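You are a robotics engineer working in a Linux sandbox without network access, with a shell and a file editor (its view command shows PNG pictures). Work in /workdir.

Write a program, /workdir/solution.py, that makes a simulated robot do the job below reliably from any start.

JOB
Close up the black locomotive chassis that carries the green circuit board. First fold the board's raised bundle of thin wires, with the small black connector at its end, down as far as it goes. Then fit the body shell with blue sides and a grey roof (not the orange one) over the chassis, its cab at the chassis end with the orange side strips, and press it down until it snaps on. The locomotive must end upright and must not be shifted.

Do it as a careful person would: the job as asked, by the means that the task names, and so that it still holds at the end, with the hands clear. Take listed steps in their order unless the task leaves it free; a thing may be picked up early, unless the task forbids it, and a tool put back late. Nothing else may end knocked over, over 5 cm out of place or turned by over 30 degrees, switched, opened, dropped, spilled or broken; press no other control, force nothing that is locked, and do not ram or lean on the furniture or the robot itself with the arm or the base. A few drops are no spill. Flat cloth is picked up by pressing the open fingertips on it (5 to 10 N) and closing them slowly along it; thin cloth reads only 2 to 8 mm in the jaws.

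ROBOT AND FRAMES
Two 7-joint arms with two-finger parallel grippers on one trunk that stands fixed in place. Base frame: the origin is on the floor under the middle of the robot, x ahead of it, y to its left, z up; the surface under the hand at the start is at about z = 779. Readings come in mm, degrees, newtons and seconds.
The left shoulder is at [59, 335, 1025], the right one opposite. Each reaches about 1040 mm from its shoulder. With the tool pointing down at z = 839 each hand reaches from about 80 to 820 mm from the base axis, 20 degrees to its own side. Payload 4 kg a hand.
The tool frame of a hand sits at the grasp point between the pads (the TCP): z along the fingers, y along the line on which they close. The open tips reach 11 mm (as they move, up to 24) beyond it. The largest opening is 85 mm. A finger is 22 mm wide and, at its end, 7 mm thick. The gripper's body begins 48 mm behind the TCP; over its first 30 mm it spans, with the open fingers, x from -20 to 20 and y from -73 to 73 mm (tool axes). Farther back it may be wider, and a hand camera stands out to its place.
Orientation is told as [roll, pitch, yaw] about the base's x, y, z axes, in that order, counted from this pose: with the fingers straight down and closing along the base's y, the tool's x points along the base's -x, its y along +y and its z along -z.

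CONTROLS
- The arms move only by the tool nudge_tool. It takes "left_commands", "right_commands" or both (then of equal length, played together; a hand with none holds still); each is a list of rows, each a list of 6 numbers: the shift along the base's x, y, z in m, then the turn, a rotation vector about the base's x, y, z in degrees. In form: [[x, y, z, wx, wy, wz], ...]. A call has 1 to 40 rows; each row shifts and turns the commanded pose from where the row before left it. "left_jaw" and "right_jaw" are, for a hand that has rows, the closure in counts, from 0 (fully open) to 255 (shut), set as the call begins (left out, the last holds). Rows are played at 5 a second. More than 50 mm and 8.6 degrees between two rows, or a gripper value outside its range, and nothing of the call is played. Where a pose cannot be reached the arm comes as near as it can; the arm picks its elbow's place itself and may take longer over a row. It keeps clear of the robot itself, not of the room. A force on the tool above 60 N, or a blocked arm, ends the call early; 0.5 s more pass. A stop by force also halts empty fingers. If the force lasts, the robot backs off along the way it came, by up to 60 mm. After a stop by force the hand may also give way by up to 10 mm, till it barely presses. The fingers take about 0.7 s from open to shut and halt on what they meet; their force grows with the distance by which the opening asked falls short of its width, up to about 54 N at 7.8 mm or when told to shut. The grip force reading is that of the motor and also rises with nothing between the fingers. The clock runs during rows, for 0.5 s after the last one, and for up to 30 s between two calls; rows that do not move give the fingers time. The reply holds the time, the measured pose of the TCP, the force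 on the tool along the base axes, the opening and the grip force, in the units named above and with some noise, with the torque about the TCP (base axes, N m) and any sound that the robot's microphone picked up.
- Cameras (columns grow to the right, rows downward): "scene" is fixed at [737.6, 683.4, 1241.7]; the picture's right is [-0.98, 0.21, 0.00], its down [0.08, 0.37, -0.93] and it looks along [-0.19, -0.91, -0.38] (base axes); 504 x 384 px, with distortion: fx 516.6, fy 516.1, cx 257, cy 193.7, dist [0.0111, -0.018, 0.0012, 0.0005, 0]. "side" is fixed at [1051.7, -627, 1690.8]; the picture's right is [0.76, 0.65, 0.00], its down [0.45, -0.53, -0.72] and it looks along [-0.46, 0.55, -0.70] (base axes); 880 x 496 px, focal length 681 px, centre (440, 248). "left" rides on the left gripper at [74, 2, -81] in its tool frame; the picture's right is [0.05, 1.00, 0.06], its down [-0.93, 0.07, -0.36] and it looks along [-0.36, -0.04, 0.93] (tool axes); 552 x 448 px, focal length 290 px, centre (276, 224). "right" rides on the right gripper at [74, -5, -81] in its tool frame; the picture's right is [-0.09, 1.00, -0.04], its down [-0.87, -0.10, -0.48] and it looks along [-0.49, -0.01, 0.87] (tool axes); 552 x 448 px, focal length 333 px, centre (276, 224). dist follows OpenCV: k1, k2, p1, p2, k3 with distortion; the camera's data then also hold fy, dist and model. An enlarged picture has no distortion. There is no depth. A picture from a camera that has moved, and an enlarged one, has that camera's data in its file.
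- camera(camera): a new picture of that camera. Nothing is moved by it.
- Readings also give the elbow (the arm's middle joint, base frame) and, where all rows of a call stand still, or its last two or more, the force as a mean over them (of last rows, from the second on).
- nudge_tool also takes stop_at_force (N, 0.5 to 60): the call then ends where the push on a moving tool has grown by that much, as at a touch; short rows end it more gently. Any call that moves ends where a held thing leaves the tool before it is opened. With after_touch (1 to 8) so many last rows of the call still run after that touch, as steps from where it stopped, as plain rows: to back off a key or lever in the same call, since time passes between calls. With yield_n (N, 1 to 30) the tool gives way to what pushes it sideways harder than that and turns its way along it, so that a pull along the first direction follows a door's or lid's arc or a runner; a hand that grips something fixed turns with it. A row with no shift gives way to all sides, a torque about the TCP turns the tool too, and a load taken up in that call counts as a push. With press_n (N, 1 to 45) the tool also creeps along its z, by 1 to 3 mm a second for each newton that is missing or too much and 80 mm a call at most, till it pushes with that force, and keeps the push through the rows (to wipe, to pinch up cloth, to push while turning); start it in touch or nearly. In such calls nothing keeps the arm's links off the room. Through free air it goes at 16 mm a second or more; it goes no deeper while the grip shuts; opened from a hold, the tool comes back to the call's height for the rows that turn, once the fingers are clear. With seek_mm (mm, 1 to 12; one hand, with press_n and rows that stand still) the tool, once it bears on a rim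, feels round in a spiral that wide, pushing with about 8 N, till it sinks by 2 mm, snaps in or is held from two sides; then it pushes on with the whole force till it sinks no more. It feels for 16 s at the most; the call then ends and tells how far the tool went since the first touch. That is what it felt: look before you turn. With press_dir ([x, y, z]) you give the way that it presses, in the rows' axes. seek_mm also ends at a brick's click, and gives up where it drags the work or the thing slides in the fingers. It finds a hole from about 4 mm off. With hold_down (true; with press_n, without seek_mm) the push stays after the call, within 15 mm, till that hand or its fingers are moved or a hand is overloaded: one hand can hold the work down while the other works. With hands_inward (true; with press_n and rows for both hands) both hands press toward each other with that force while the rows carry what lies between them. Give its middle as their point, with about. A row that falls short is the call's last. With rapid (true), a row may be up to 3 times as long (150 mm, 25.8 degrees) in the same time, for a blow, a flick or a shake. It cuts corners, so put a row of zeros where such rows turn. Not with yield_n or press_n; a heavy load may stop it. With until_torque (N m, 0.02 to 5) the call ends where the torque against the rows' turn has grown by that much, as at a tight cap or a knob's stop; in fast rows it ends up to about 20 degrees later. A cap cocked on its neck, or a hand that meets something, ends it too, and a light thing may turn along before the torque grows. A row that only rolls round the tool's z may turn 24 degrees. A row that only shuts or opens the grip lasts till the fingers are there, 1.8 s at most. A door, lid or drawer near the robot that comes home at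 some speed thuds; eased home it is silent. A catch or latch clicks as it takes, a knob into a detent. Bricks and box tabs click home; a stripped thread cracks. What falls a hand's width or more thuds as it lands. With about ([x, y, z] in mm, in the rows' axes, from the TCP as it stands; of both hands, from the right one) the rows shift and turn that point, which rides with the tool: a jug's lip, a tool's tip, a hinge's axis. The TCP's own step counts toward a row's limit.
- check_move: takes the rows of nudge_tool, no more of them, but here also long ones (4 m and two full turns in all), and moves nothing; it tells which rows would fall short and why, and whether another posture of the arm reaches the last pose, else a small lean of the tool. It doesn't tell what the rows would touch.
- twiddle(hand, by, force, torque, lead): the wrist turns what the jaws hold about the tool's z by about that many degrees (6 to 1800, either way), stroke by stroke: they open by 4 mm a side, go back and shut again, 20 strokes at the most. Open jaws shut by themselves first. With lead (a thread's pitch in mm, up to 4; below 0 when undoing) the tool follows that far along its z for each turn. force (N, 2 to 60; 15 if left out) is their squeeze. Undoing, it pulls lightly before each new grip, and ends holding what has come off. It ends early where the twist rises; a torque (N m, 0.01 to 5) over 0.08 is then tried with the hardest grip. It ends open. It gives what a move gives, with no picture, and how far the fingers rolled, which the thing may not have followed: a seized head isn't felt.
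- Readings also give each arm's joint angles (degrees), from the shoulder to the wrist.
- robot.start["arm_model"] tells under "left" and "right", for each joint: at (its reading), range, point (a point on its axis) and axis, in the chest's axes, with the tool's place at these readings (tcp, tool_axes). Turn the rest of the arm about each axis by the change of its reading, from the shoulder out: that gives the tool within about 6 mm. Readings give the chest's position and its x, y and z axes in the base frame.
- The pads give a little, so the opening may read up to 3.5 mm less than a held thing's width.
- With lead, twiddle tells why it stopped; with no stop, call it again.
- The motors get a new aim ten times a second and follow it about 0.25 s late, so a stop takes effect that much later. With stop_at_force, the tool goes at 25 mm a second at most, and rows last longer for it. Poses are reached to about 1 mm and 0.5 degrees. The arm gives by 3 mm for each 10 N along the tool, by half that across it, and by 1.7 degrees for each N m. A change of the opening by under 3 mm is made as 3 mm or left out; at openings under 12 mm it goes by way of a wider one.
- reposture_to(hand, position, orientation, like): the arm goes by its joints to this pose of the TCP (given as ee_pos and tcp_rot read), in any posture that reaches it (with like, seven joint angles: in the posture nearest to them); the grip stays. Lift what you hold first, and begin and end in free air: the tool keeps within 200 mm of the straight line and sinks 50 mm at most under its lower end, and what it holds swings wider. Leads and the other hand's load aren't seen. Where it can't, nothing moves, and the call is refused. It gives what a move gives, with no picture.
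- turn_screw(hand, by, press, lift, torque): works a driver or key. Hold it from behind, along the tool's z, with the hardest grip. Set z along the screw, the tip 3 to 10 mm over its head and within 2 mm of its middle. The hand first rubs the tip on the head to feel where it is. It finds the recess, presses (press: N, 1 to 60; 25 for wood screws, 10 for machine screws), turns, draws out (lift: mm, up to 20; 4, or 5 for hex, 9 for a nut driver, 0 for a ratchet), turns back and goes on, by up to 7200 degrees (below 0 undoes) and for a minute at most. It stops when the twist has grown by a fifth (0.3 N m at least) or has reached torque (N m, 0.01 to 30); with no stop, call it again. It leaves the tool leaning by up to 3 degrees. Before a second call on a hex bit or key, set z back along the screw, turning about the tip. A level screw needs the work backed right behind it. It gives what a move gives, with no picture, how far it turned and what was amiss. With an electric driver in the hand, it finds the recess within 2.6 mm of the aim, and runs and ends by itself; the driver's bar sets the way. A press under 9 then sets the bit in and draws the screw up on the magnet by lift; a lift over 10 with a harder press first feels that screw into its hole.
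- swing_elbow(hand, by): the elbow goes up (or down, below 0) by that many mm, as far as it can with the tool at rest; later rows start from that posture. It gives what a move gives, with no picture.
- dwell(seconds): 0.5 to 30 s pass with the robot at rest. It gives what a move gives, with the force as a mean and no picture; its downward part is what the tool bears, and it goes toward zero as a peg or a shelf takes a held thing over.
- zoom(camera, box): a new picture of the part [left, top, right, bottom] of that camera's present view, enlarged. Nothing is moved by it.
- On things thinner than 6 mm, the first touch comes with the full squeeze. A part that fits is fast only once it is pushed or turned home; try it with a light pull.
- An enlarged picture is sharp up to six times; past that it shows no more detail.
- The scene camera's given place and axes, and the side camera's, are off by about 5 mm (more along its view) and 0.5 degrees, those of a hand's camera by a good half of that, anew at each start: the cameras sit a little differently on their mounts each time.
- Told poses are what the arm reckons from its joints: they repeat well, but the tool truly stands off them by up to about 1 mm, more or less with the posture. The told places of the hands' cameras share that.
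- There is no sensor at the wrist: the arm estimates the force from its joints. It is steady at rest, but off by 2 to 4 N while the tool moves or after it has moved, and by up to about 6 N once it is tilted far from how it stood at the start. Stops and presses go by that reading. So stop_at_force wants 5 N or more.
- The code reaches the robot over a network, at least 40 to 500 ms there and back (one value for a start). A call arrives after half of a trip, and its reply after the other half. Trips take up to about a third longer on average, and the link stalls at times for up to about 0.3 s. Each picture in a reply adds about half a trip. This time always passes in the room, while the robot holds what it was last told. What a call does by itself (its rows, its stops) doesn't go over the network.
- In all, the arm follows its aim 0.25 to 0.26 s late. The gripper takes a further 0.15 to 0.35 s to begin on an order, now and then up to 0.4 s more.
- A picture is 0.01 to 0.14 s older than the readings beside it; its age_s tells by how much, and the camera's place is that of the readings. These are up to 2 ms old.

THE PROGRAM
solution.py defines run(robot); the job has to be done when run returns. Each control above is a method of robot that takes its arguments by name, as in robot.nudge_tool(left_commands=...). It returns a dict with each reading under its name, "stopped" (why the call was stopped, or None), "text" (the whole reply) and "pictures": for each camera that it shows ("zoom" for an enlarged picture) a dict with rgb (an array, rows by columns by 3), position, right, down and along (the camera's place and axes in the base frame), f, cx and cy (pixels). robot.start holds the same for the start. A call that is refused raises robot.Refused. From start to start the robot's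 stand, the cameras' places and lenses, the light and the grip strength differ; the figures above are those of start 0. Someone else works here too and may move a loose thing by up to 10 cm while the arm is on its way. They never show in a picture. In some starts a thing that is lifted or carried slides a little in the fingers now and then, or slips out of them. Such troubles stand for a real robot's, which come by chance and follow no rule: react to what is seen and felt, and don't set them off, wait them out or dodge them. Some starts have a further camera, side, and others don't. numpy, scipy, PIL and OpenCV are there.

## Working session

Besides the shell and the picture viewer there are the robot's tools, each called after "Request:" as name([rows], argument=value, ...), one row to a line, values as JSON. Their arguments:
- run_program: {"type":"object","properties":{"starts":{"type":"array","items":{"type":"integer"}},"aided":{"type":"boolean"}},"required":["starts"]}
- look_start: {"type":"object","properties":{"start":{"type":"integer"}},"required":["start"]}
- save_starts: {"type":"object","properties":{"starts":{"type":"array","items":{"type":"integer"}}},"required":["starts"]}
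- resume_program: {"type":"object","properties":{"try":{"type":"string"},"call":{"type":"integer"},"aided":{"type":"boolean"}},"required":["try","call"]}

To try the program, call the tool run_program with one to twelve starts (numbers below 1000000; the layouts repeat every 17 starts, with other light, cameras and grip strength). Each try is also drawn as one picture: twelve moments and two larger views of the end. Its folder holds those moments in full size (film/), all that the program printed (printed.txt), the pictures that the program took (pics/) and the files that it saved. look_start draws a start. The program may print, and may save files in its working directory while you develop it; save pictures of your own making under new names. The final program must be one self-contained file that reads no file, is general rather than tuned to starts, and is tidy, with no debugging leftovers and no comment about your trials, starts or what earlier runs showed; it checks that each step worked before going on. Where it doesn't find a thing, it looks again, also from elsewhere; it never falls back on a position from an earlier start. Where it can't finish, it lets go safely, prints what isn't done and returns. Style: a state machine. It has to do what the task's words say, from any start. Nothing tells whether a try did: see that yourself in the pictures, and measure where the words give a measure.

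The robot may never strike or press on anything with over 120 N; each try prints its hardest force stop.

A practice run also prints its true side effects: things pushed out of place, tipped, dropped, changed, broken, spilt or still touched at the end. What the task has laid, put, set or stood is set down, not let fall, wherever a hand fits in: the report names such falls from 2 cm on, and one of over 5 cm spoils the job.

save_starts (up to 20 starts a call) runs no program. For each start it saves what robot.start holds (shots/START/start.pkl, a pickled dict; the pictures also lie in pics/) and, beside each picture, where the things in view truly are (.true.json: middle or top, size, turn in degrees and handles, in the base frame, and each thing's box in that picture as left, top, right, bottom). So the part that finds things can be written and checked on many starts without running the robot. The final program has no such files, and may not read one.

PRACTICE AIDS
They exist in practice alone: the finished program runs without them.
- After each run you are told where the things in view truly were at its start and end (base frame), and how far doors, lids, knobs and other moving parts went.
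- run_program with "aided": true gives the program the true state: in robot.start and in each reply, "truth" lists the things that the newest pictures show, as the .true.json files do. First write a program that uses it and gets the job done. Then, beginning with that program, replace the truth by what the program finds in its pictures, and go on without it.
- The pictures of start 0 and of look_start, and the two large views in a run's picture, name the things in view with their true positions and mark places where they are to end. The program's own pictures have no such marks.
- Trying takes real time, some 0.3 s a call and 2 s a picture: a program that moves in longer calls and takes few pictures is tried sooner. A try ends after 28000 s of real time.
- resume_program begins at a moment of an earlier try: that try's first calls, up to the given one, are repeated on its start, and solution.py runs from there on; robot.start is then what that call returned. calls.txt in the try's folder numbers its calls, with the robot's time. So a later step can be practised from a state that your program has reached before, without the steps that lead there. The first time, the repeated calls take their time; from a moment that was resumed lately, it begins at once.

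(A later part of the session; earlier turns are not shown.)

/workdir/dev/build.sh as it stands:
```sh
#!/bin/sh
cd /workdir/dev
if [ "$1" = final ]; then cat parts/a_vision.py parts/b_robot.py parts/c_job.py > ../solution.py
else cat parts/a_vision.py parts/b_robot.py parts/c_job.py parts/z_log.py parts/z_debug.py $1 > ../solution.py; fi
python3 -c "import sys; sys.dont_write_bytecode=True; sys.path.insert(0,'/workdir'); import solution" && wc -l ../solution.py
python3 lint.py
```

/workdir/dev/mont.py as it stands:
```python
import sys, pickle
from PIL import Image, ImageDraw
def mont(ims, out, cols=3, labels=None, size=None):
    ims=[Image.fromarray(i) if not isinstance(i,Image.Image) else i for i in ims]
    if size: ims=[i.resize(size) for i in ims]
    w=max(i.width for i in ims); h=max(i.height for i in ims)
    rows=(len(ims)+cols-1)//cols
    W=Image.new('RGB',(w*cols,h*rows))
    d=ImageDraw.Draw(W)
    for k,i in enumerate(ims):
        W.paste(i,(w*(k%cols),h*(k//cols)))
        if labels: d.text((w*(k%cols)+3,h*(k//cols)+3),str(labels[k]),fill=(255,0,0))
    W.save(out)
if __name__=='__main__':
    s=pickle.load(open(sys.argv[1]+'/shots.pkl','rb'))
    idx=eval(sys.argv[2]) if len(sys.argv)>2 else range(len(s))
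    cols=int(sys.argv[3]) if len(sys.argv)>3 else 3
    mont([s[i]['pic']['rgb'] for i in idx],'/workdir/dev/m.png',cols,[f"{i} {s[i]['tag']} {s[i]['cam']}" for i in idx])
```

```bash
cd /workdir/dev; ./build.sh final; grep -c hook ../solution.py; cat parts/z_log.py parts/z_debug.py hook_lay.py; cat t12.py; cat lg.sh
```

```text
956 ../solution.py
undefined: set() set() set()
unused: set() long: []
0


# ---- development logger
import pickle as _pickle
_MODEL = {('locomotive chassis','centre'):(0,0,0),('front truck','centre'):(69.6,0,-12.73),('front truck','pivot'):(66.83,0,-9.73),
 ('sound decoder','centre'):(2.81,0,19.93),('motor flywheel','centre'):(5.1,0,4.57),('motor flywheel','pivot'):(1.05,0,4.57),('wire harness','pivot'):(41.58,-2.0,27.56),
 ('rear coupler','pivot'):(-98.65,0,-12.17),('rear coupler','centre'):(-106.7,0,-12.17),('rear truck','pivot'):(-61.5,0,-9.7),('rear truck','centre'):(-64.05,0,-13.1)}
def true_chassis(truth):
    a = np.array([v for (k, f), v in _MODEL.items() if k in truth], float); w = np.array([truth[k][f] for (k, f) in _MODEL if k in truth], float)
    yaw0 = truth['locomotive chassis']['yaw'] + 180
    da, dw = a - a.mean(0), w - w.mean(0)
    yaw = np.degrees(np.arctan2((da[:, 0] * dw[:, 1] - da[:, 1] * dw[:, 0]).sum(), (da[:, :2] * dw[:, :2]).sum()))
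    w1 = (da[:, :2] ** 2).sum() / 57.3 ** 2
    yaw = (yaw * w1 + yaw0) / (w1 + 1)
    return shift(*(w.mean(0) - apply(turn(z=yaw), a.mean(0)))) @ turn(z=yaw) @ shift(1.5, 0, -2.4)
def true_shell(truth):
    s = truth['blue spare shell']
    return shift(*s['centre']) @ turn(z=s['yaw'] + 180) @ shift(z=-17.8)
class Log:
    def __init__(self, robot):
        self._r = robot; self.start = robot.start; self.Refused = robot.Refused
        self.truth = {}; self.shots = []; self.tag = ''; self.last = {}; self.notes = []; self._note(robot.start)
    def _note(self, rep):
        for t in rep.get('truth', []) if isinstance(rep.get('truth', []), list) else rep['truth'].get('things', []): self.truth[t['name']] = t
        if 'left_ee_pos' in rep: self.last = {k: v for k, v in rep.items() if k not in ('pictures', 'truth', 'text')}
    def __getattr__(self, name):
        def call(**kw):
            rep = getattr(self._r, name)(**kw); self._note(rep)
            for l in rep['text'].splitlines():
                if name in ('nudge_tool', 'dwell', 'reposture_to') and not l.startswith(('left_', 'right_', 'time', 'chest', 'left joints', 'right joints')): print('   !!', l[:150])
            for k, p in rep.get('pictures', {}).items():
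                self.shots.append(dict(tag=self.tag, cam=k, pic=p, truth=dict(self.truth), read=dict(self.last), box=kw.get('box')))
            return rep
        return call
    def save(self): _pickle.dump(self.shots, open('shots.pkl', 'wb')); _pickle.dump(self.notes, open('notes.pkl', 'wb'))

def _wrap(obj, name, after):
    f = getattr(obj, name) if not isinstance(obj, dict) else obj[name]
    def g(*a, **k):
        out = f(*a, **k); after(out, *a, **k); return out
    if isinstance(obj, dict): obj[name] = g
    else: setattr(obj, name, g)
def run(robot):
    np.set_printoptions(precision=2, suppress=True, linewidth=200, floatmode='fixed', sign=' ')
    r = Log(robot); job = Job(r); G = globals(); lines = []
    import builtins
    def say(*a): lines.append(' '.join(str(x) for x in a))
    G['print'] = say
    names = {id(v): k for k, v in G.items() if isinstance(v, Model)}
    def tr():
        t = r.truth
        if 'wire harness' not in t or 'blue spare shell' not in t: return ''
        s = t['blue spare shell']
        return f"| harness {t['wire harness']['now']} {t.get('harness socket',{}).get('now')} shell {s['centre']} {s['yaw']} {s['tilt']} ch {t['locomotive chassis']['centre']}"
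    seq = []
    for st in State:
        if st is State.DONE: continue
        def mk(st, f):
            def g():
                r.tag = st.name; seq.append(st.name); say('==', st.name, 't', r.last['time'], 'shot', len(r.shots), tr()); return f()
            return g
        setattr(job, st.name.lower(), mk(st, getattr(job, st.name.lower())))
    def m_after(out, pictures, model, guess, doubt):
        say('  measure', names.get(id(model)), out.landmarks, to_twist(inv(guess) @ out.pose))
        r.notes.append(dict(kind='measure', tag=r.tag, model=names.get(id(model)), guess=guess, doubt=doubt, pose=out.pose, n=out.landmarks, shots=[p.index for p in pictures], corr=job.eye.correction, chassis=job.chassis))
    _wrap(Picture, '__init__', lambda o, self, d: setattr(self, 'index', len(r.shots) - 1))
    _wrap(G, 'measure', m_after)
    _wrap(G, 'search', lambda o, p, *a: say('  search', ' '.join('%.2f@%s' % (c[0], (p.camera @ c[1])[:3, 3].round().astype(int).tolist()) for c in o)))
    _wrap(G, 'calibrate', lambda o, s: say('  calib', to_twist(o[0]), to_twist(o[1]), '%.1f' % o[2]))
    _wrap(G, 'harness_slope', lambda o, *a: say('  harness angle', -63 - o))
    def rel(): return to_twist(inv(job.chassis) @ job.hand.pose @ job.held)
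    _wrap(job, 'update_held', lambda o: say('  held', o, job.hand.opening, to_twist(job.grasp @ job.held), 'vs seat', rel()))
    _wrap(job.hand, 'settle', lambda o, t: say('  settled', rel()))
    def mv(o, *a, **k):
        if r.tag == 'PRESS_SHELL': say('   pr', o, (inv(job.chassis) @ job.hand.pose @ FINGER_EDGE)[:3, 3], job.chassis[:3, :3].T @ job.hand.force)
        elif 'stop_at_force' in k and job.held is not None: say('   mv', o, rel(), job.chassis[:3, :3].T @ job.hand.force)
        elif r.tag == 'STAND_SHELL_UP': say('   su', o, job.hand.pose[:3,3], job.hand.opening, job.hand.reply['left_finger_force'], job.hand.force, tr().split('shell')[-1].split('ch')[0])
        elif r.tag == 'FOLD_HARNESS' and 'stop_at_force' in k: say('   mv', o, (inv(job.chassis) @ job.hand.pose @ FINGERTIP)[:3, 3], job.chassis[:3, :3].T @ job.hand.force)
    _wrap(job.hand, 'move', mv)
    _wrap(job.other_hand, 'move', lambda o, *a, **k: say('   pR', o, (inv(job.chassis) @ job.other_hand.pose @ FINGER_EDGE)[:3, 3], job.chassis[:3, :3].T @ job.other_hand.force) if job.chassis is not None else None)
    if 'HOOK' in G: HOOK(job, r, say)
    try: job.run()
    finally:
        say('end', tr()); r.save(); open('log.txt', 'w').write('\n'.join(lines) + '\n')
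        builtins.print('folded', job.folded, 'fitted', job.fitted, 'sounds', job.hand.sounds + job.other_hand.sounds, 'lean', job.lean, {k.name: v for k, v in job.visits.items() if v > 1})

def HOOK(job, r, say):
    pick = job.pick_shell; todo = [-1, 1, -1]
    Job.VISITS = {**Job.VISITS, State.FIND_SHELL: 14, State.STAND_SHELL_UP: 7}
    def lay():
        if not todo: return pick()
        s = todo.pop(0); r.tag = 'LAY'; say('== LAY', s)
        h = job.hand; g = shift(0, 0, 42) @ turn(y=30)
        h.travel(shift(z=60) @ job.shell @ g, jaw=OPEN); h.move(job.shell @ g, SLOW); h.set_jaw(GRIP)
        h.move(shift(z=10) @ job.shell @ g, SLOW)
        h.move(job.shell @ shift(20, -30, 11) @ turn(z=8) @ turn(x=50 * s) @ g, 10)
        h.set_jaw(170); h.move(h.aim @ shift(z=40), SLOW); h.move(shift(z=40) @ h.aim, CARRY)
        return State.FIND_SHELL
    job.pick_shell = lay
exec(open('data.py').read())
from PIL import Image
ims=[]
for run,t0,t1,bench in (('029_start23',478,520,780.3),('029_start23',603,650,780.3),('029_start29',213,262,773.3)):
    S=load(run)
    idx=[i for i,x in enumerate(S) if x['cam']=='left' and t0<x['read']['time']<t1]
    for i in idx[:3]:
        x=S[i]; t=x['truth']['blue spare shell']; p=Picture(x['pic'])
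        print(run,i,t['centre'],t['tilt'],p.camera[:3,3].round())
        for name,m in (('up',SHELL),*FALLEN_SHELLS.items()):
            print('    ',name,' '.join('%.2f@%s' % (c[0], (p.camera @ c[1])[:3, 3].round().astype(int).tolist()) for c in search(p,m,inv(p.camera)@shift(*p.camera[:2,3],bench))[:4:3]))
    ims+= [S[idx[0]]['pic']['rgb'],S[idx[2]]['pic']['rgb']]
Image.fromarray(np.vstack([np.hstack([cv2.resize(i,(440,357)) for i in ims[k::2]]) for k in (0,1)])).save('v.png')
#!/bin/sh
sed 's/  */ /g' /workdir/runs/$1/log.txt | sed 's/| harness.*shell//; s/ ch \[.*//; s/; the commanded.*//; s/\.0\([],]\)/\1/g' | cut -c1-${2:-120}
```

Request:
run_program(starts=[100,101,102,103,104,105])

```text
start 100: the program ran to its end; ended at 149 s after 102 calls; force stops 0; side effects: none; picture: runs/030_start100/film.png
truly, at the start (base frame, mm): wire harness middle [629.0, 124.0, 841.0], turned to -40.0 degrees (shut -100.0, open 0.0); locomotive chassis middle [641.0, 75.0, 811.0], turned -74.0 degrees; blue spare shell middle [455.0, -11.0, 789.0], turned -72.0 degrees; rear coupler middle [671.0, -28.0, 798.0], turned to 0.0 degrees (shut 0.0, open 18.0); track cleaning block middle [605.0, 461.0, 781.0], turned -8.0 degrees; rear truck swivel middle [658.0, 15.0, 801.0], turned to -0.0 degrees (shut 0.0, open 9.0); rear truck middle [659.0, 13.0, 797.0], turned to 0.0 degrees (shut 0.0, open 4.0); red track feeder middle [531.0, 517.0, 780.0]; black track feeder middle [546.0, 520.0, 781.0]; roller stand middle [662.0, 0.0, 780.0], turned -74.0 degrees; steel probe middle [541.0, 26.0, 774.0], turned -88.0 degrees; sound decoder middle [640.0, 77.0, 831.0], turned -74.0 degrees; roller stand middle [654.0, 30.0, 780.0], turned -74.0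 degrees; harness socket middle [626.0, 136.0, 848.0], turned to -25.0 degrees (shut -25.0, open 90.0); motor flywheel middle [640.0, 80.0, 815.0], turned to 0.0 degrees (shut 0.0, open 360.0); throttle speed knob middle [554.0, 624.0, 826.0], turned to 0.0 degrees (shut 0.0, open 270.0)
truly, at the end (base frame, mm): wire harness middle [629.0, 122.0, 831.0], turned to -99.9 degrees (shut -100.0, open 0.0); locomotive chassis middle [641.0, 75.0, 811.0], turned -74.0 degrees; harness socket middle [626.0, 134.0, 824.0], turned to -22.3 degrees (shut -25.0, open 90.0); five-pin plug middle [660.0, 129.0, 829.0], turned -57.0 degrees; sound decoder middle [640.0, 78.0, 831.0], turned -74.0 degrees; front truck middle [622.0, 141.0, 798.0], turned to -0.0 degrees (shut 0.0, open 4.0); blue spare shell middle [641.0, 76.0, 826.0], turned -74.0 degrees; motor flywheel middle [640.0, 80.0, 815.0], turned to -0.0 degrees (shut 0.0, open 360.0); rear lamp lead middle [691.0, 119.0, 834.0]; roller stand middle [618.0, 154.0, 780.0], turned -74.0 degrees; speaker lead middle [697.0, 117.0, 835.0]; locomotive shell middle [700.0, 123.0, 835.0], turned -75.0 degrees; steel probe middle [541.0, 26.0, 774.0], turned -88.0 degrees; roller stand middle [627.0, 124.0, 780.0], turned -74.0 degrees; kitchen scale middle [388.0, -617.0, 780.0], turned -87.0 degrees; wedge foam cradle middle [688.0, 120.0, 797.0]
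truly, parts that move: wire harness turns from -100 (shut) to 0 (open) degrees: -40 at the start, -99.9 to -40 on the way, -99.9 at the end; rear coupler turns from 0 (shut) to 18 (open) degrees: 0 at the start, 0 to 0 on the way, 0 at the end; rear truck swivel turns from 0 (shut) to 9 (open) degrees: -0 at the start, -0 to -0 on the way, -0 at the end; rear truck turns from 0 (shut) to 4 (open) degrees: 0 at the start, -0.1 to 0.1 on the way, 0 at the end; harness socket turns from -25 (shut) to 90 (open) degrees: -25 at the start, -25 to -22.3 on the way, -22.3 at the end; motor flywheel turns from 0 (shut) to 360 (open) degrees: 0 at the start, 0 to 0 on the way, -0 at the end; throttle speed knob turns from 0 (shut) to 270 (open) degrees: 0 at the start, 0 to 0 on the way, 0 at the end; front truck swivel turns from 0 (shut) to 9 (open) degrees: -0 at the start, -0.1 to -0 on the way, -0 at the end

start 101: the program ran to its end; ended at 213 s after 119 calls; force stops 0; side effects: none; picture: runs/030_start101/film.png
truly, at the start (base frame, mm): wire harness middle [626.0, 128.0, 856.0], turned to -40.0 degrees (shut -100.0, open 0.0); locomotive chassis middle [638.0, 79.0, 825.0], turned -74.0 degrees; blue spare shell middle [444.0, -18.0, 803.0], turned -74.0 degrees; track cleaning block middle [589.0, 434.0, 795.0], turned -105.0 degrees; red track feeder middle [531.0, 522.0, 795.0]; black track feeder middle [546.0, 525.0, 795.0]; mixing cup middle [623.0, 526.0, 811.0], turned -91.0 degrees; harness socket middle [623.0, 141.0, 862.0], turned to -25.0 degrees (shut -25.0, open 90.0); throttle speed knob middle [555.0, 629.0, 840.0], turned to 0.0 degrees (shut 0.0, open 270.0); sound decoder middle [637.0, 82.0, 845.0], turned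 -74.0 degrees; rear coupler middle [667.0, -24.0, 813.0], turned to 0.0 degrees (shut 0.0, open 18.0); rear truck swivel middle [655.0, 19.0, 816.0], turned to -0.0 degrees (shut 0.0, open 9.0); rear truck middle [656.0, 17.0, 812.0], turned to 0.0 degrees (shut 0.0, open 4.0); motor flywheel middle [637.0, 84.0, 829.0], turned to 0.0 degrees (shut 0.0, open 360.0); front truck swivel middle [620.0, 143.0, 816.0], turned to -0.0 degrees (shut 0.0, open 9.0); front truck middle [619.0, 146.0, 812.0], turned to -0.0 degrees (shut 0.0, open 4.0)
truly, at the end (base frame, mm): wire harness middle [627.0, 126.0, 846.0], turned to -102.8 degrees (shut -100.0, open 0.0); locomotive chassis middle [638.0, 79.0, 825.0], turned -74.0 degrees; harness socket middle [624.0, 138.0, 838.0], turned to -14.1 degrees (shut -25.0, open 90.0); five-pin plug middle [658.0, 133.0, 843.0], turned -57.0 degrees; sound decoder middle [638.0, 82.0, 845.0], turned -74.0 degrees; front truck middle [620.0, 146.0, 812.0], turned to -0.0 degrees (shut 0.0, open 4.0); blue spare shell middle [638.0, 80.0, 840.0], turned -75.0 degrees; steel probe middle [554.0, 105.0, 788.0], turned -105.0 degrees; motor flywheel middle [637.0, 84.0, 829.0], turned to 4.8 degrees (shut 0.0, open 360.0); roller stand middle [616.0, 158.0, 794.0], turned -74.0 degrees; speaker lead middle [694.0, 121.0, 850.0]; locomotive shell middle [698.0, 127.0, 849.0], turned -76.0 degrees; roller stand middle [624.0, 129.0, 794.0], turned -74.0 degrees; kitchen scale middle [381.0, -611.0, 794.0], turned -88.0 degrees; wedge foam cradle middle [686.0, 124.0, 811.0]; rear truck leading wheelset middle [651.0, 35.0, 807.0], turned to 0.3 degrees (shut 0.0, open 360.0)
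truly, parts that move: wire harness turns from -100 (shut) to 0 (open) degrees: -40 at the start, -102.8 to -40 on the way, -102.8 at the end; harness socket turns from -25 (shut) to 90 (open) degrees: -25 at the start, -34.2 to -14.1 on the way, -14.1 at the end; throttle speed knob turns from 0 (shut) to 270 (open) degrees: 0 at the start, 0 to 0 on the way, 0 at the end; rear coupler turns from 0 (shut) to 18 (open) degrees: 0 at the start, 0 to 0 on the way, 0 at the end; rear truck swivel turns from 0 (shut) to 9 (open) degrees: -0 at the start, -0 to 0.1 on the way, 0.1 at the end; rear truck turns from 0 (shut) to 4 (open) degrees: 0 at the start, -0.1 to 0.1 on the way, 0 at the end; motor flywheel turns from 0 (shut) to 360 (open) degrees: 0 at the start, 0 to 4.8 on the way, 4.8 at the end; front truck swivel turns from 0 (shut) to 9 (open) degrees: -0 at the start, -0 to 0.1 on the way, 0.1 at the end

start 102: the program ran to its end; ended at 159 s after 109 calls; force stops 0; side effects: none; picture: runs/030_start102/film.png
truly, at the start (base frame, mm): wire harness middle [736.0, 63.0, 849.0], turned to -40.0 degrees (shut -100.0, open 0.0); locomotive chassis middle [749.0, 14.0, 819.0], turned -72.0 degrees; blue spare shell middle [574.0, -80.0, 797.0], turned -83.0 degrees; steel probe middle [675.0, -39.0, 782.0], turned -81.0 degrees; harness socket middle [732.0, 75.0, 856.0], turned to -25.0 degrees (shut -25.0, open 90.0); sound decoder middle [749.0, 17.0, 839.0], turned -72.0 degrees; motor flywheel middle [748.0, 19.0, 823.0], turned to 0.0 degrees (shut 0.0, open 360.0); rear truck swivel middle [769.0, -45.0, 810.0], turned to -0.0 degrees (shut 0.0, open 9.0); rear truck middle [769.0, -47.0, 806.0], turned to 0.0 degrees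 (shut 0.0, open 4.0); rear coupler middle [783.0, -88.0, 806.0], turned to 0.0 degrees (shut 0.0, open 18.0); front truck middle [728.0, 80.0, 806.0], turned to -0.0 degrees (shut 0.0, open 4.0); roller stand middle [764.0, -30.0, 788.0], turned -72.0 degrees; roller stand middle [774.0, -60.0, 788.0], turned -72.0 degrees; roller stand middle [724.0, 92.0, 788.0], turned -72.0 degrees; five-pin plug middle [767.0, 69.0, 837.0], turned -55.0 degrees; roller stand middle [733.0, 63.0, 788.0], turned -72.0 degrees
truly, at the end (base frame, mm): wire harness middle [736.0, 61.0, 839.0], turned to -102.2 degrees (shut -100.0, open 0.0); locomotive chassis middle [749.0, 14.0, 819.0], turned -72.0 degrees; harness socket middle [733.0, 73.0, 832.0], turned to -15.6 degrees (shut -25.0, open 90.0); front truck middle [728.0, 80.0, 806.0], turned to -0.0 degrees (shut 0.0, open 4.0); roller stand middle [724.0, 92.0, 788.0], turned -72.0 degrees; five-pin plug middle [767.0, 69.0, 837.0], turned -55.0 degrees; sound decoder middle [748.0, 17.0, 839.0], turned -72.0 degrees; blue spare shell middle [749.0, 15.0, 834.0], turned -72.0 degrees; motor flywheel middle [748.0, 19.0, 823.0], turned to 0.0 degrees (shut 0.0, open 360.0); roller stand middle [733.0, 63.0, 788.0], turned -72.0 degrees; steel probe middle [675.0, -39.0, 782.0], turned -81.0 degrees; black track feeder middle [639.0, 456.0, 789.0]; rear lamp lead middle [799.0, 60.0, 842.0]; speaker lead middle [804.0, 59.0, 843.0]; track cleaning block middle [737.0, 375.0, 789.0], turned -121.0 degrees; locomotive shell middle [807.0, 64.0, 843.0], turned -73.0 degrees
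truly, parts that move: wire harness turns from -100 (shut) to 0 (open) degrees: -40 at the start, -102.2 to -40 on the way, -102.2 at the end; harness socket turns from -25 (shut) to 90 (open) degrees: -25 at the start, -34.6 to -15.5 on the way, -15.6 at the end; motor flywheel turns from 0 (shut) to 360 (open) degrees: 0 at the start, 0 to 0 on the way, 0 at the end; rear truck swivel turns from 0 (shut) to 9 (open) degrees: -0 at the start, -0 to 0.1 on the way, 0.1 at the end; rear truck turns from 0 (shut) to 4 (open) degrees: 0 at the start, 0 to 0 on the way, 0 at the end; rear coupler turns from 0 (shut) to 18 (open) degrees: 0 at the start, 0 to 0 on the way, -0 at the end; front truck turns from 0 (shut) to 4 (open) degrees: -0 at the start, -0.1 to -0 on the way, -0 at the end; orange motor lead turns from 0 (shut) to 40 (open) degrees: 0 at the start, 0 to 0 on the way, 0 at the end

start 103: the program ran to its end; ended at 157 s after 112 calls; force stops 0; side effects: none; picture: runs/030_start103/film.png
truly, at the start (base frame, mm): wire harness middle [643.0, 89.0, 845.0], turned to -40.0 degrees (shut -100.0, open 0.0); locomotive chassis middle [650.0, 38.0, 814.0], turned -80.0 degrees; blue spare shell middle [453.0, -21.0, 792.0], turned -96.0 degrees; steel probe middle [539.0, -22.0, 777.0], turned -117.0 degrees; sound decoder middle [650.0, 41.0, 834.0], turned -80.0 degrees; rear truck middle [661.0, -25.0, 801.0], turned to 0.0 degrees (shut 0.0, open 4.0); rear truck trailing wheelset middle [664.0, -38.0, 796.0], turned to 0.0 degrees (shut 0.0, open 360.0); motor flywheel middle [649.0, 43.0, 819.0], turned to 0.0 degrees (shut 0.0, open 360.0); roller stand middle [664.0, -38.0, 784.0], turned -80.0 degrees; harness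 socket middle [641.0, 102.0, 851.0], turned to -25.0 degrees (shut -25.0, open 90.0); roller stand middle [658.0, -7.0, 784.0], turned -80.0 degrees; five-pin plug middle [675.0, 90.0, 833.0], turned -63.0 degrees; front truck swivel middle [638.0, 104.0, 805.0], turned to -0.0 degrees (shut 0.0, open 9.0); boxed speaker middle [731.0, 17.0, 832.0], turned -81.0 degrees; front truck middle [638.0, 107.0, 801.0], turned to -0.0 degrees (shut 0.0, open 4.0); rear lamp lead middle [705.0, 77.0, 837.0]
truly, at the end (base frame, mm): wire harness middle [643.0, 87.0, 835.0], turned to -99.6 degrees (shut -100.0, open 0.0); locomotive chassis middle [650.0, 38.0, 814.0], turned -80.0 degrees; harness socket middle [641.0, 99.0, 828.0], turned to -23.1 degrees (shut -25.0, open 90.0); front truck swivel middle [638.0, 104.0, 805.0], turned to -0.0 degrees (shut 0.0, open 9.0); front truck middle [638.0, 107.0, 801.0], turned to -0.0 degrees (shut 0.0, open 4.0); five-pin plug middle [675.0, 90.0, 832.0], turned -64.0 degrees; sound decoder middle [649.0, 41.0, 834.0], turned -80.0 degrees; blue spare shell middle [650.0, 39.0, 830.0], turned -79.0 degrees; roller stand middle [636.0, 119.0, 784.0], turned -80.0 degrees; motor flywheel middle [649.0, 43.0, 819.0], turned to 0.0 degrees (shut 0.0, open 360.0); kitchen scale middle [327.0, -623.0, 783.0], turned -93.0 degrees; speaker lead middle [711.0, 75.0, 839.0]; roller stand middle [641.0, 89.0, 784.0], turned -80.0 degrees; locomotive shell middle [715.0, 80.0, 839.0], turned -81.0 degrees; steel probe middle [539.0, -22.0, 777.0], turned -117.0 degrees; wedge foam cradle middle [703.0, 79.0, 800.0]
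truly, parts that move: wire harness turns from -100 (shut) to 0 (open) degrees: -40 at the start, -100.3 to -40 on the way, -99.6 at the end; rear truck turns from 0 (shut) to 4 (open) degrees: 0 at the start, -0.2 to 0.1 on the way, 0 at the end; rear truck trailing wheelset turns from 0 (shut) to 360 (open) degrees: 0 at the start, 0 to 0 on the way, 0 at the end; motor flywheel turns from 0 (shut) to 360 (open) degrees: 0 at the start, 0 to 0.1 on the way, 0 at the end; harness socket turns from -25 (shut) to 90 (open) degrees: -25 at the start, -25 to -23.1 on the way, -23.1 at the end; front truck swivel turns from 0 (shut) to 9 (open) degrees: -0 at the start, -0.2 to -0 on the way, -0 at the end; front truck turns from 0 (shut) to 4 (open) degrees: -0 at the start, -0.2 to -0 on the way, -0 at the end; rear truck swivel turns from 0 (shut) to 9 (open) degrees: -0 at the start, -0 to -0 on the way, -0 at the end

start 104: the program ran to its end; ended at 159 s after 111 calls; force stops 0; side effects: none; picture: runs/030_start104/film.png
truly, at the start (base frame, mm): wire harness middle [634.0, 87.0, 852.0], turned to -40.0 degrees (shut -100.0, open 0.0); locomotive chassis middle [645.0, 38.0, 821.0], turned -75.0 degrees; harness socket middle [631.0, 100.0, 858.0], turned to -25.0 degrees (shut -25.0, open 90.0); track cleaning block middle [630.0, 381.0, 792.0], turned -93.0 degrees; blue spare shell middle [462.0, -35.0, 799.0], turned -80.0 degrees; red track feeder middle [543.0, 482.0, 791.0]; black track feeder middle [558.0, 485.0, 792.0]; front truck swivel middle [628.0, 102.0, 812.0], turned to -0.0 degrees (shut 0.0, open 9.0); front truck middle [627.0, 105.0, 809.0], turned to -0.0 degrees (shut 0.0, open 4.0); roller stand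 middle [624.0, 117.0, 791.0], turned -75.0 degrees; five-pin plug middle [666.0, 92.0, 840.0], turned -58.0 degrees; steel probe middle [563.0, 40.0, 784.0], turned -53.0 degrees; roller stand middle [632.0, 88.0, 791.0], turned -75.0 degrees; sound decoder middle [645.0, 41.0, 841.0], turned -75.0 degrees; rear lamp lead middle [697.0, 81.0, 844.0]; throttle speed knob middle [568.0, 589.0, 837.0], turned to 0.0 degrees (shut 0.0, open 270.0)
truly, at the end (base frame, mm): wire harness middle [635.0, 86.0, 842.0], turned to -101.7 degrees (shut -100.0, open 0.0); locomotive chassis middle [646.0, 38.0, 821.0], turned -75.0 degrees; harness socket middle [632.0, 97.0, 834.0], turned to -17.1 degrees (shut -25.0, open 90.0); front truck swivel middle [628.0, 102.0, 812.0], turned to -0.2 degrees (shut 0.0, open 9.0); five-pin plug middle [666.0, 92.0, 839.0], turned -59.0 degrees; front truck middle [627.0, 105.0, 809.0], turned to -0.0 degrees (shut 0.0, open 4.0); sound decoder middle [645.0, 41.0, 841.0], turned -75.0 degrees; blue spare shell middle [645.0, 39.0, 837.0], turned -75.0 degrees; steel probe middle [563.0, 40.0, 784.0], turned -53.0 degrees; roller stand middle [624.0, 117.0, 791.0], turned -75.0 degrees; motor flywheel middle [644.0, 43.0, 826.0], turned to 1.9 degrees (shut 0.0, open 360.0); rear lamp lead middle [697.0, 81.0, 844.0]; speaker lead middle [702.0, 80.0, 846.0]; locomotive shell middle [706.0, 85.0, 846.0], turned -76.0 degrees; roller stand middle [632.0, 88.0, 791.0], turned -75.0 degrees; kitchen scale middle [381.0, -649.0, 791.0], turned -88.0 degrees
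truly, parts that move: wire harness turns from -100 (shut) to 0 (open) degrees: -40 at the start, -101.7 to -40 on the way, -101.7 at the end; harness socket turns from -25 (shut) to 90 (open) degrees: -25 at the start, -25.9 to -17.1 on the way, -17.1 at the end; front truck swivel turns from 0 (shut) to 9 (open) degrees: -0 at the start, -0.2 to -0 on the way, -0.2 at the end; front truck turns from 0 (shut) to 4 (open) degrees: -0 at the start, -0 to 0.1 on the way, -0 at the end; throttle speed knob turns from 0 (shut) to 270 (open) degrees: 0 at the start, 0 to 0 on the way, 0 at the end; motor flywheel turns from 0 (shut) to 360 (open) degrees: 0 at the start, 0 to 1.9 on the way, 1.9 at the end; rear truck swivel turns from 0 (shut) to 9 (open) degrees: -0 at the start, -0 to -0 on the way, -0 at the end; rear truck turns from 0 (shut) to 4 (open) degrees: 0 at the start, 0 to 0.1 on the way, 0 at the end

start 105: the program ran to its end; ended at 146 s after 104 calls; force stops 0; side effects: none; picture: runs/030_start105/film.png
truly, at the start (base frame, mm): wire harness middle [661.0, 68.0, 853.0], turned to -40.0 degrees (shut -100.0, open 0.0); locomotive chassis middle [669.0, 17.0, 822.0], turned -79.0 degrees; harness socket middle [659.0, 80.0, 859.0], turned to -25.0 degrees (shut -25.0, open 90.0); front truck swivel middle [656.0, 83.0, 813.0], turned to -0.0 degrees (shut 0.0, open 9.0); front truck middle [655.0, 85.0, 810.0], turned to -0.0 degrees (shut 0.0, open 4.0); five-pin plug middle [693.0, 70.0, 841.0], turned -62.0 degrees; roller stand middle [653.0, 98.0, 792.0], turned -79.0 degrees; blue spare shell middle [474.0, -39.0, 800.0], turned -96.0 degrees; steel probe middle [570.0, -6.0, 785.0], turned -70.0 degrees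; sound decoder middle [668.0, 20.0, 842.0], turned -79.0 degrees; roller stand middle [659.0, 68.0, 792.0], turned -79.0 degrees; motor flywheel middle [668.0, 22.0, 827.0], turned to 0.0 degrees (shut 0.0, open 360.0); rear lamp lead middle [723.0, 56.0, 845.0]; track cleaning block middle [662.0, 386.0, 793.0], turned -97.0 degrees; locomotive shell middle [732.0, 60.0, 847.0], turned -80.0 degrees; wedge foam cradle middle [720.0, 58.0, 808.0]
truly, at the end (base frame, mm): wire harness middle [662.0, 66.0, 843.0], turned to -98.8 degrees (shut -100.0, open 0.0); locomotive chassis middle [669.0, 17.0, 822.0], turned -79.0 degrees; harness socket middle [660.0, 78.0, 836.0], turned to -26.2 degrees (shut -25.0, open 90.0); front truck swivel middle [656.0, 83.0, 813.0], turned to 0.0 degrees (shut 0.0, open 9.0); front truck middle [656.0, 86.0, 810.0], turned to -0.0 degrees (shut 0.0, open 4.0); five-pin plug middle [693.0, 70.0, 840.0], turned -63.0 degrees; sound decoder middle [668.0, 20.0, 842.0], turned -79.0 degrees; blue spare shell middle [669.0, 19.0, 838.0], turned -79.0 degrees; steel probe middle [570.0, -6.0, 785.0], turned -70.0 degrees; roller stand middle [653.0, 98.0, 792.0], turned -79.0 degrees; motor flywheel middle [668.0, 22.0, 827.0], turned to 2.4 degrees (shut 0.0, open 360.0); kitchen scale middle [354.0, -648.0, 792.0], turned -93.0 degrees; roller stand middle [659.0, 68.0, 792.0], turned -79.0 degrees; rear lamp lead middle [724.0, 57.0, 845.0]; speaker lead middle [729.0, 55.0, 847.0]; locomotive shell middle [733.0, 60.0, 847.0], turned -80.0 degrees
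truly, parts that move: wire harness turns from -100 (shut) to 0 (open) degrees: -40 at the start, -99.2 to -40 on the way, -98.8 at the end; harness socket turns from -25 (shut) to 90 (open) degrees: -25 at the start, -27.7 to -25 on the way, -26.2 at the end; front truck swivel turns from 0 (shut) to 9 (open) degrees: -0 at the start, -0.1 to -0 on the way, 0 at the end; front truck turns from 0 (shut) to 4 (open) degrees: -0 at the start, -0.1 to -0 on the way, -0 at the end; motor flywheel turns from 0 (shut) to 360 (open) degrees: 0 at the start, 0 to 2.4 on the way, 2.4 at the end; rear truck swivel turns from 0 (shut) to 9 (open) degrees: -0 at the start, -0.1 to -0 on the way, 0 at the end; rear truck turns from 0 (shut) to 4 (open) degrees: 0 at the start, -0.1 to 0.1 on the way, 0 at the end; orange motor lead turns from 0 (shut) to 40 (open) degrees: 0 at the start, 0 to 0 on the way, 0 at the end
```

```bash
cd /workdir/runs; for d in 030_*; do echo $d $(cat $d/printed.txt | wc -c) $(ls $d); done; sed -n 60,119p 030_start101/calls.txt | cut -c1-150
```

```text
030_start100 0 calls.txt film film.png pics printed.txt solution.py
030_start101 0 calls.txt film film.png pics printed.txt solution.py
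030_start102 0 calls.txt film film.png pics printed.txt solution.py
030_start103 0 calls.txt film film.png pics printed.txt solution.py
030_start104 0 calls.txt film film.png pics printed.txt solution.py
030_start105 0 calls.txt film film.png pics printed.txt solution.py
60 120.2 s nudge_tool
61 122.9 s nudge_tool
62 123.3 s zoom
63 126.6 s nudge_tool
64 128.4 s nudge_tool
65 131.5 s nudge_tool
66 131.9 s zoom
67 132.6 s zoom
68 133.1 s zoom
69 133.7 s zoom
70 135.8 s nudge_tool
71 137.5 s nudge_tool
72 137.8 s zoom
73 139.4 s nudge_tool
74 140.5 s nudge_tool
75 143.3 s nudge_tool
76 144.4 s nudge_tool
77 146.3 s nudge_tool
78 146.7 s zoom
79 148.1 s nudge_tool
80 150.8 s nudge_tool
81 152.3 s nudge_tool
82 152.7 s check_move
83 156.5 s nudge_tool
84 156.9 s zoom
85 157.4 s zoom
86 158.0 s zoom
87 158.5 s zoom
88 159.5 s check_move
89 163.3 s nudge_tool
90 165.9 s nudge_tool
91 166.2 s check_move
92 170.6 s nudge_tool
93 173.3 s nudge_tool
94 175.2 s nudge_tool
95 177.1 s nudge_tool
96 178.4 s nudge_tool
97 179.7 s nudge_tool
98 181.0 s nudge_tool
99 182.3 s nudge_tool
100 183.6 s nudge_tool
101 184.9 s nudge_tool
102 186.2 s nudge_tool
103 187.5 s nudge_tool
104 188.7 s nudge_tool
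105 190.1 s nudge_tool
106 191.4 s nudge_tool
107 192.7 s nudge_tool
108 194.0 s nudge_tool
109 196.2 s nudge_tool
110 198.3 s nudge_tool
111 202.4 s nudge_tool
112 202.8 s check_move
113 206.8 s nudge_tool
114 207.2 s zoom
115 207.7 s zoom
116 208.3 s zoom
117 208.9 s zoom
118 210.5 s nudge_tool
119 212.8 s nudge_tool
```

View /workdir/runs/030_start101/film.png

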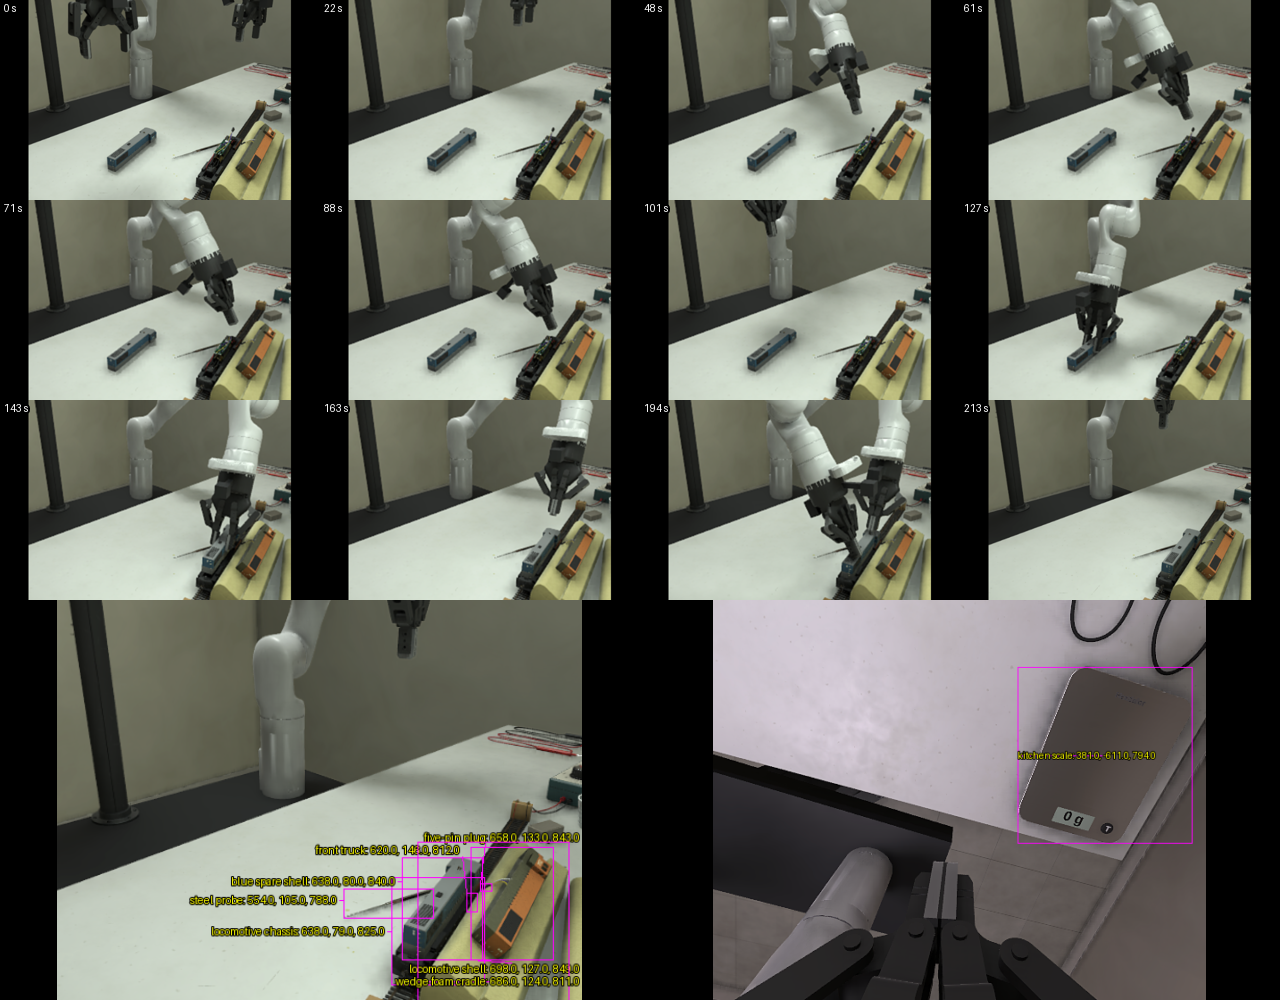

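```bash
cd /workdir/dev; sed -i 's/S\[idx\[2\]\]/S[idx[-1]]/' t12.py; cat data.py; time python3 -B t12.py
```

```text
import sys,pickle,time,glob; sys.path[:0]=['/workdir/dev','/workdir/dev/parts']
exec(open('/workdir/dev/parts/a_vision.py').read()); exec(open('/workdir/dev/parts/z_log.py').read())
from mont import mont
np.set_printoptions(precision=2, suppress=True, linewidth=200, floatmode='fixed', sign=' ')
def load(r): return pickle.load(open(f'/workdir/runs/{r}/shots.pkl','rb'))
def stations(s):
    out=[]
    for x in s:
        if out and out[-1][-1]['tag']==x['tag'] and norm(np.subtract(out[-1][-1]['pic']['position'],x['pic']['position']))<1 and x['read']['time']-out[-1][-1]['read']['time']<3.5: out[-1].append(x)
        else: out.append([x])
    return out
def render(p,model,pose):
    v,u=np.mgrid[:p.size[1],:p.size[0]]; pts=np.dstack([(u-p.centre[0])/p.focal,(v-p.centre[1])/p.focal,np.ones(u.shape)])
    I=inv(pose); b,_=model.cast(I[:3,3],apply(I,pts)); return b
def overlay(rgb,b):
    e=(b!=np.roll(b,1,0))|(b!=np.roll(b,1,1)); o=(255*(rgb/255)**0.7).astype(np.uint8); o[e]=(o[e]*0.4+np.array([255,0,255])*0.6); return o
def untone(t):
    M=np.array([[1/3,1/3,1/3],[2,-2,0],[-.75,-.75,1.5]]); return np.clip(np.exp(t@inv(M).T)-20,0,255).astype(np.uint8)
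def pair(p,model,pose,step=0.6):
    pts=apply(pose@shift(z=15),grid((round(135/step),round(70/step)),step)); I=inv(pose)
    b,_=model.cast(I[:3,3],apply(I,pts),step<0.5)
    return (255*(np.vstack([untone(p.sample(pts,step)),untone(model.tones[b])])/255)**0.7).astype(np.uint8)
029_start23 62 [683.0, -17.0, 795.0] 90 [ 395.00  -76.00 1136.00]
     up 0.64@[718, -11, 763] 0.30@[428, 1, 776]
     90 0.86@[682, -15, 777] 0.83@[692, -17, 766]
     -90 0.75@[679, -16, 780] 0.74@[683, -17, 776]
029_start23 67 [683.0, -17.0, 795.0] 90 [ 265.00  -76.00 1136.00]
     up 0.40@[310, -79, 802] 0.30@[380, -159, 792]
     90 0.57@[696, -9, 765] 0.47@[381, -454, 796]
     -90 0.48@[381, -440, 796] 0.44@[696, -8, 765]
029_start23 83 [765.0, 34.0, 796.0] 85 [ 390.00  -80.00 1136.00]
     up 0.32@[880, 74, 767] 0.28@[488, -51, 793]
     90 0.63@[772, 42, 764] 0.52@[721, 339, 792]
     -90 0.57@[771, 43, 764] 0.53@[721, 340, 792]
029_start23 88 [765.0, 34.0, 796.0] 85 [ 260.00  -80.00 1136.00]
     up 0.37@[302, 16, 792] 0.30@[389, -192, 795]
     90 0.58@[752, 256, 768] 0.32@[465, -497, 765]
     -90 0.41@[379, -437, 796] 0.27@[554, -90, 771]
029_start23 89 [765.0, 34.0, 796.0] 85 [ 520.00  -81.00 1136.00]
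     up 0.48@[964, 65, 769] 0.33@[526, -42, 792]
     90 0.69@[1056, 78, 768] 0.63@[770, 36, 762]
     -90 0.68@[1056, 78, 768] 0.53@[766, 46, 761]
029_start29 30 [520.0, 129.0, 792.0] 76 [  254.00    87.00  1124.00]
     up 0.64@[532, 140, 783] 0.24@[386, 124, 804]
     90 0.83@[521, 131, 770] 0.54@[565, 397, 782]
     -90 0.73@[522, 133, 768] 0.63@[497, 157, 778]
029_start29 35 [520.0, 129.0, 792.0] 76 [  123.00    87.00  1124.00]
     up 0.43@[70, 107, 753] 0.35@[145, -73, 785]
     90 0.61@[581, 423, 761] 0.39@[245, -302, 759]
     -90 0.44@[498, 194, 756] 0.35@[388, 494, 786]
029_start29 44 [520.0, 129.0, 792.0] 76 [  383.00    87.00  1123.00]
     up 0.59@[548, 137, 753] 0.51@[761, 229, 786]
     90 0.84@[519, 129, 772] 0.70@[880, 257, 760]
     -90 0.73@[542, 135, 752] 0.69@[845, 331, 760]
real	4m9.442s
user	4m11.083s
sys	0m8.658s
```

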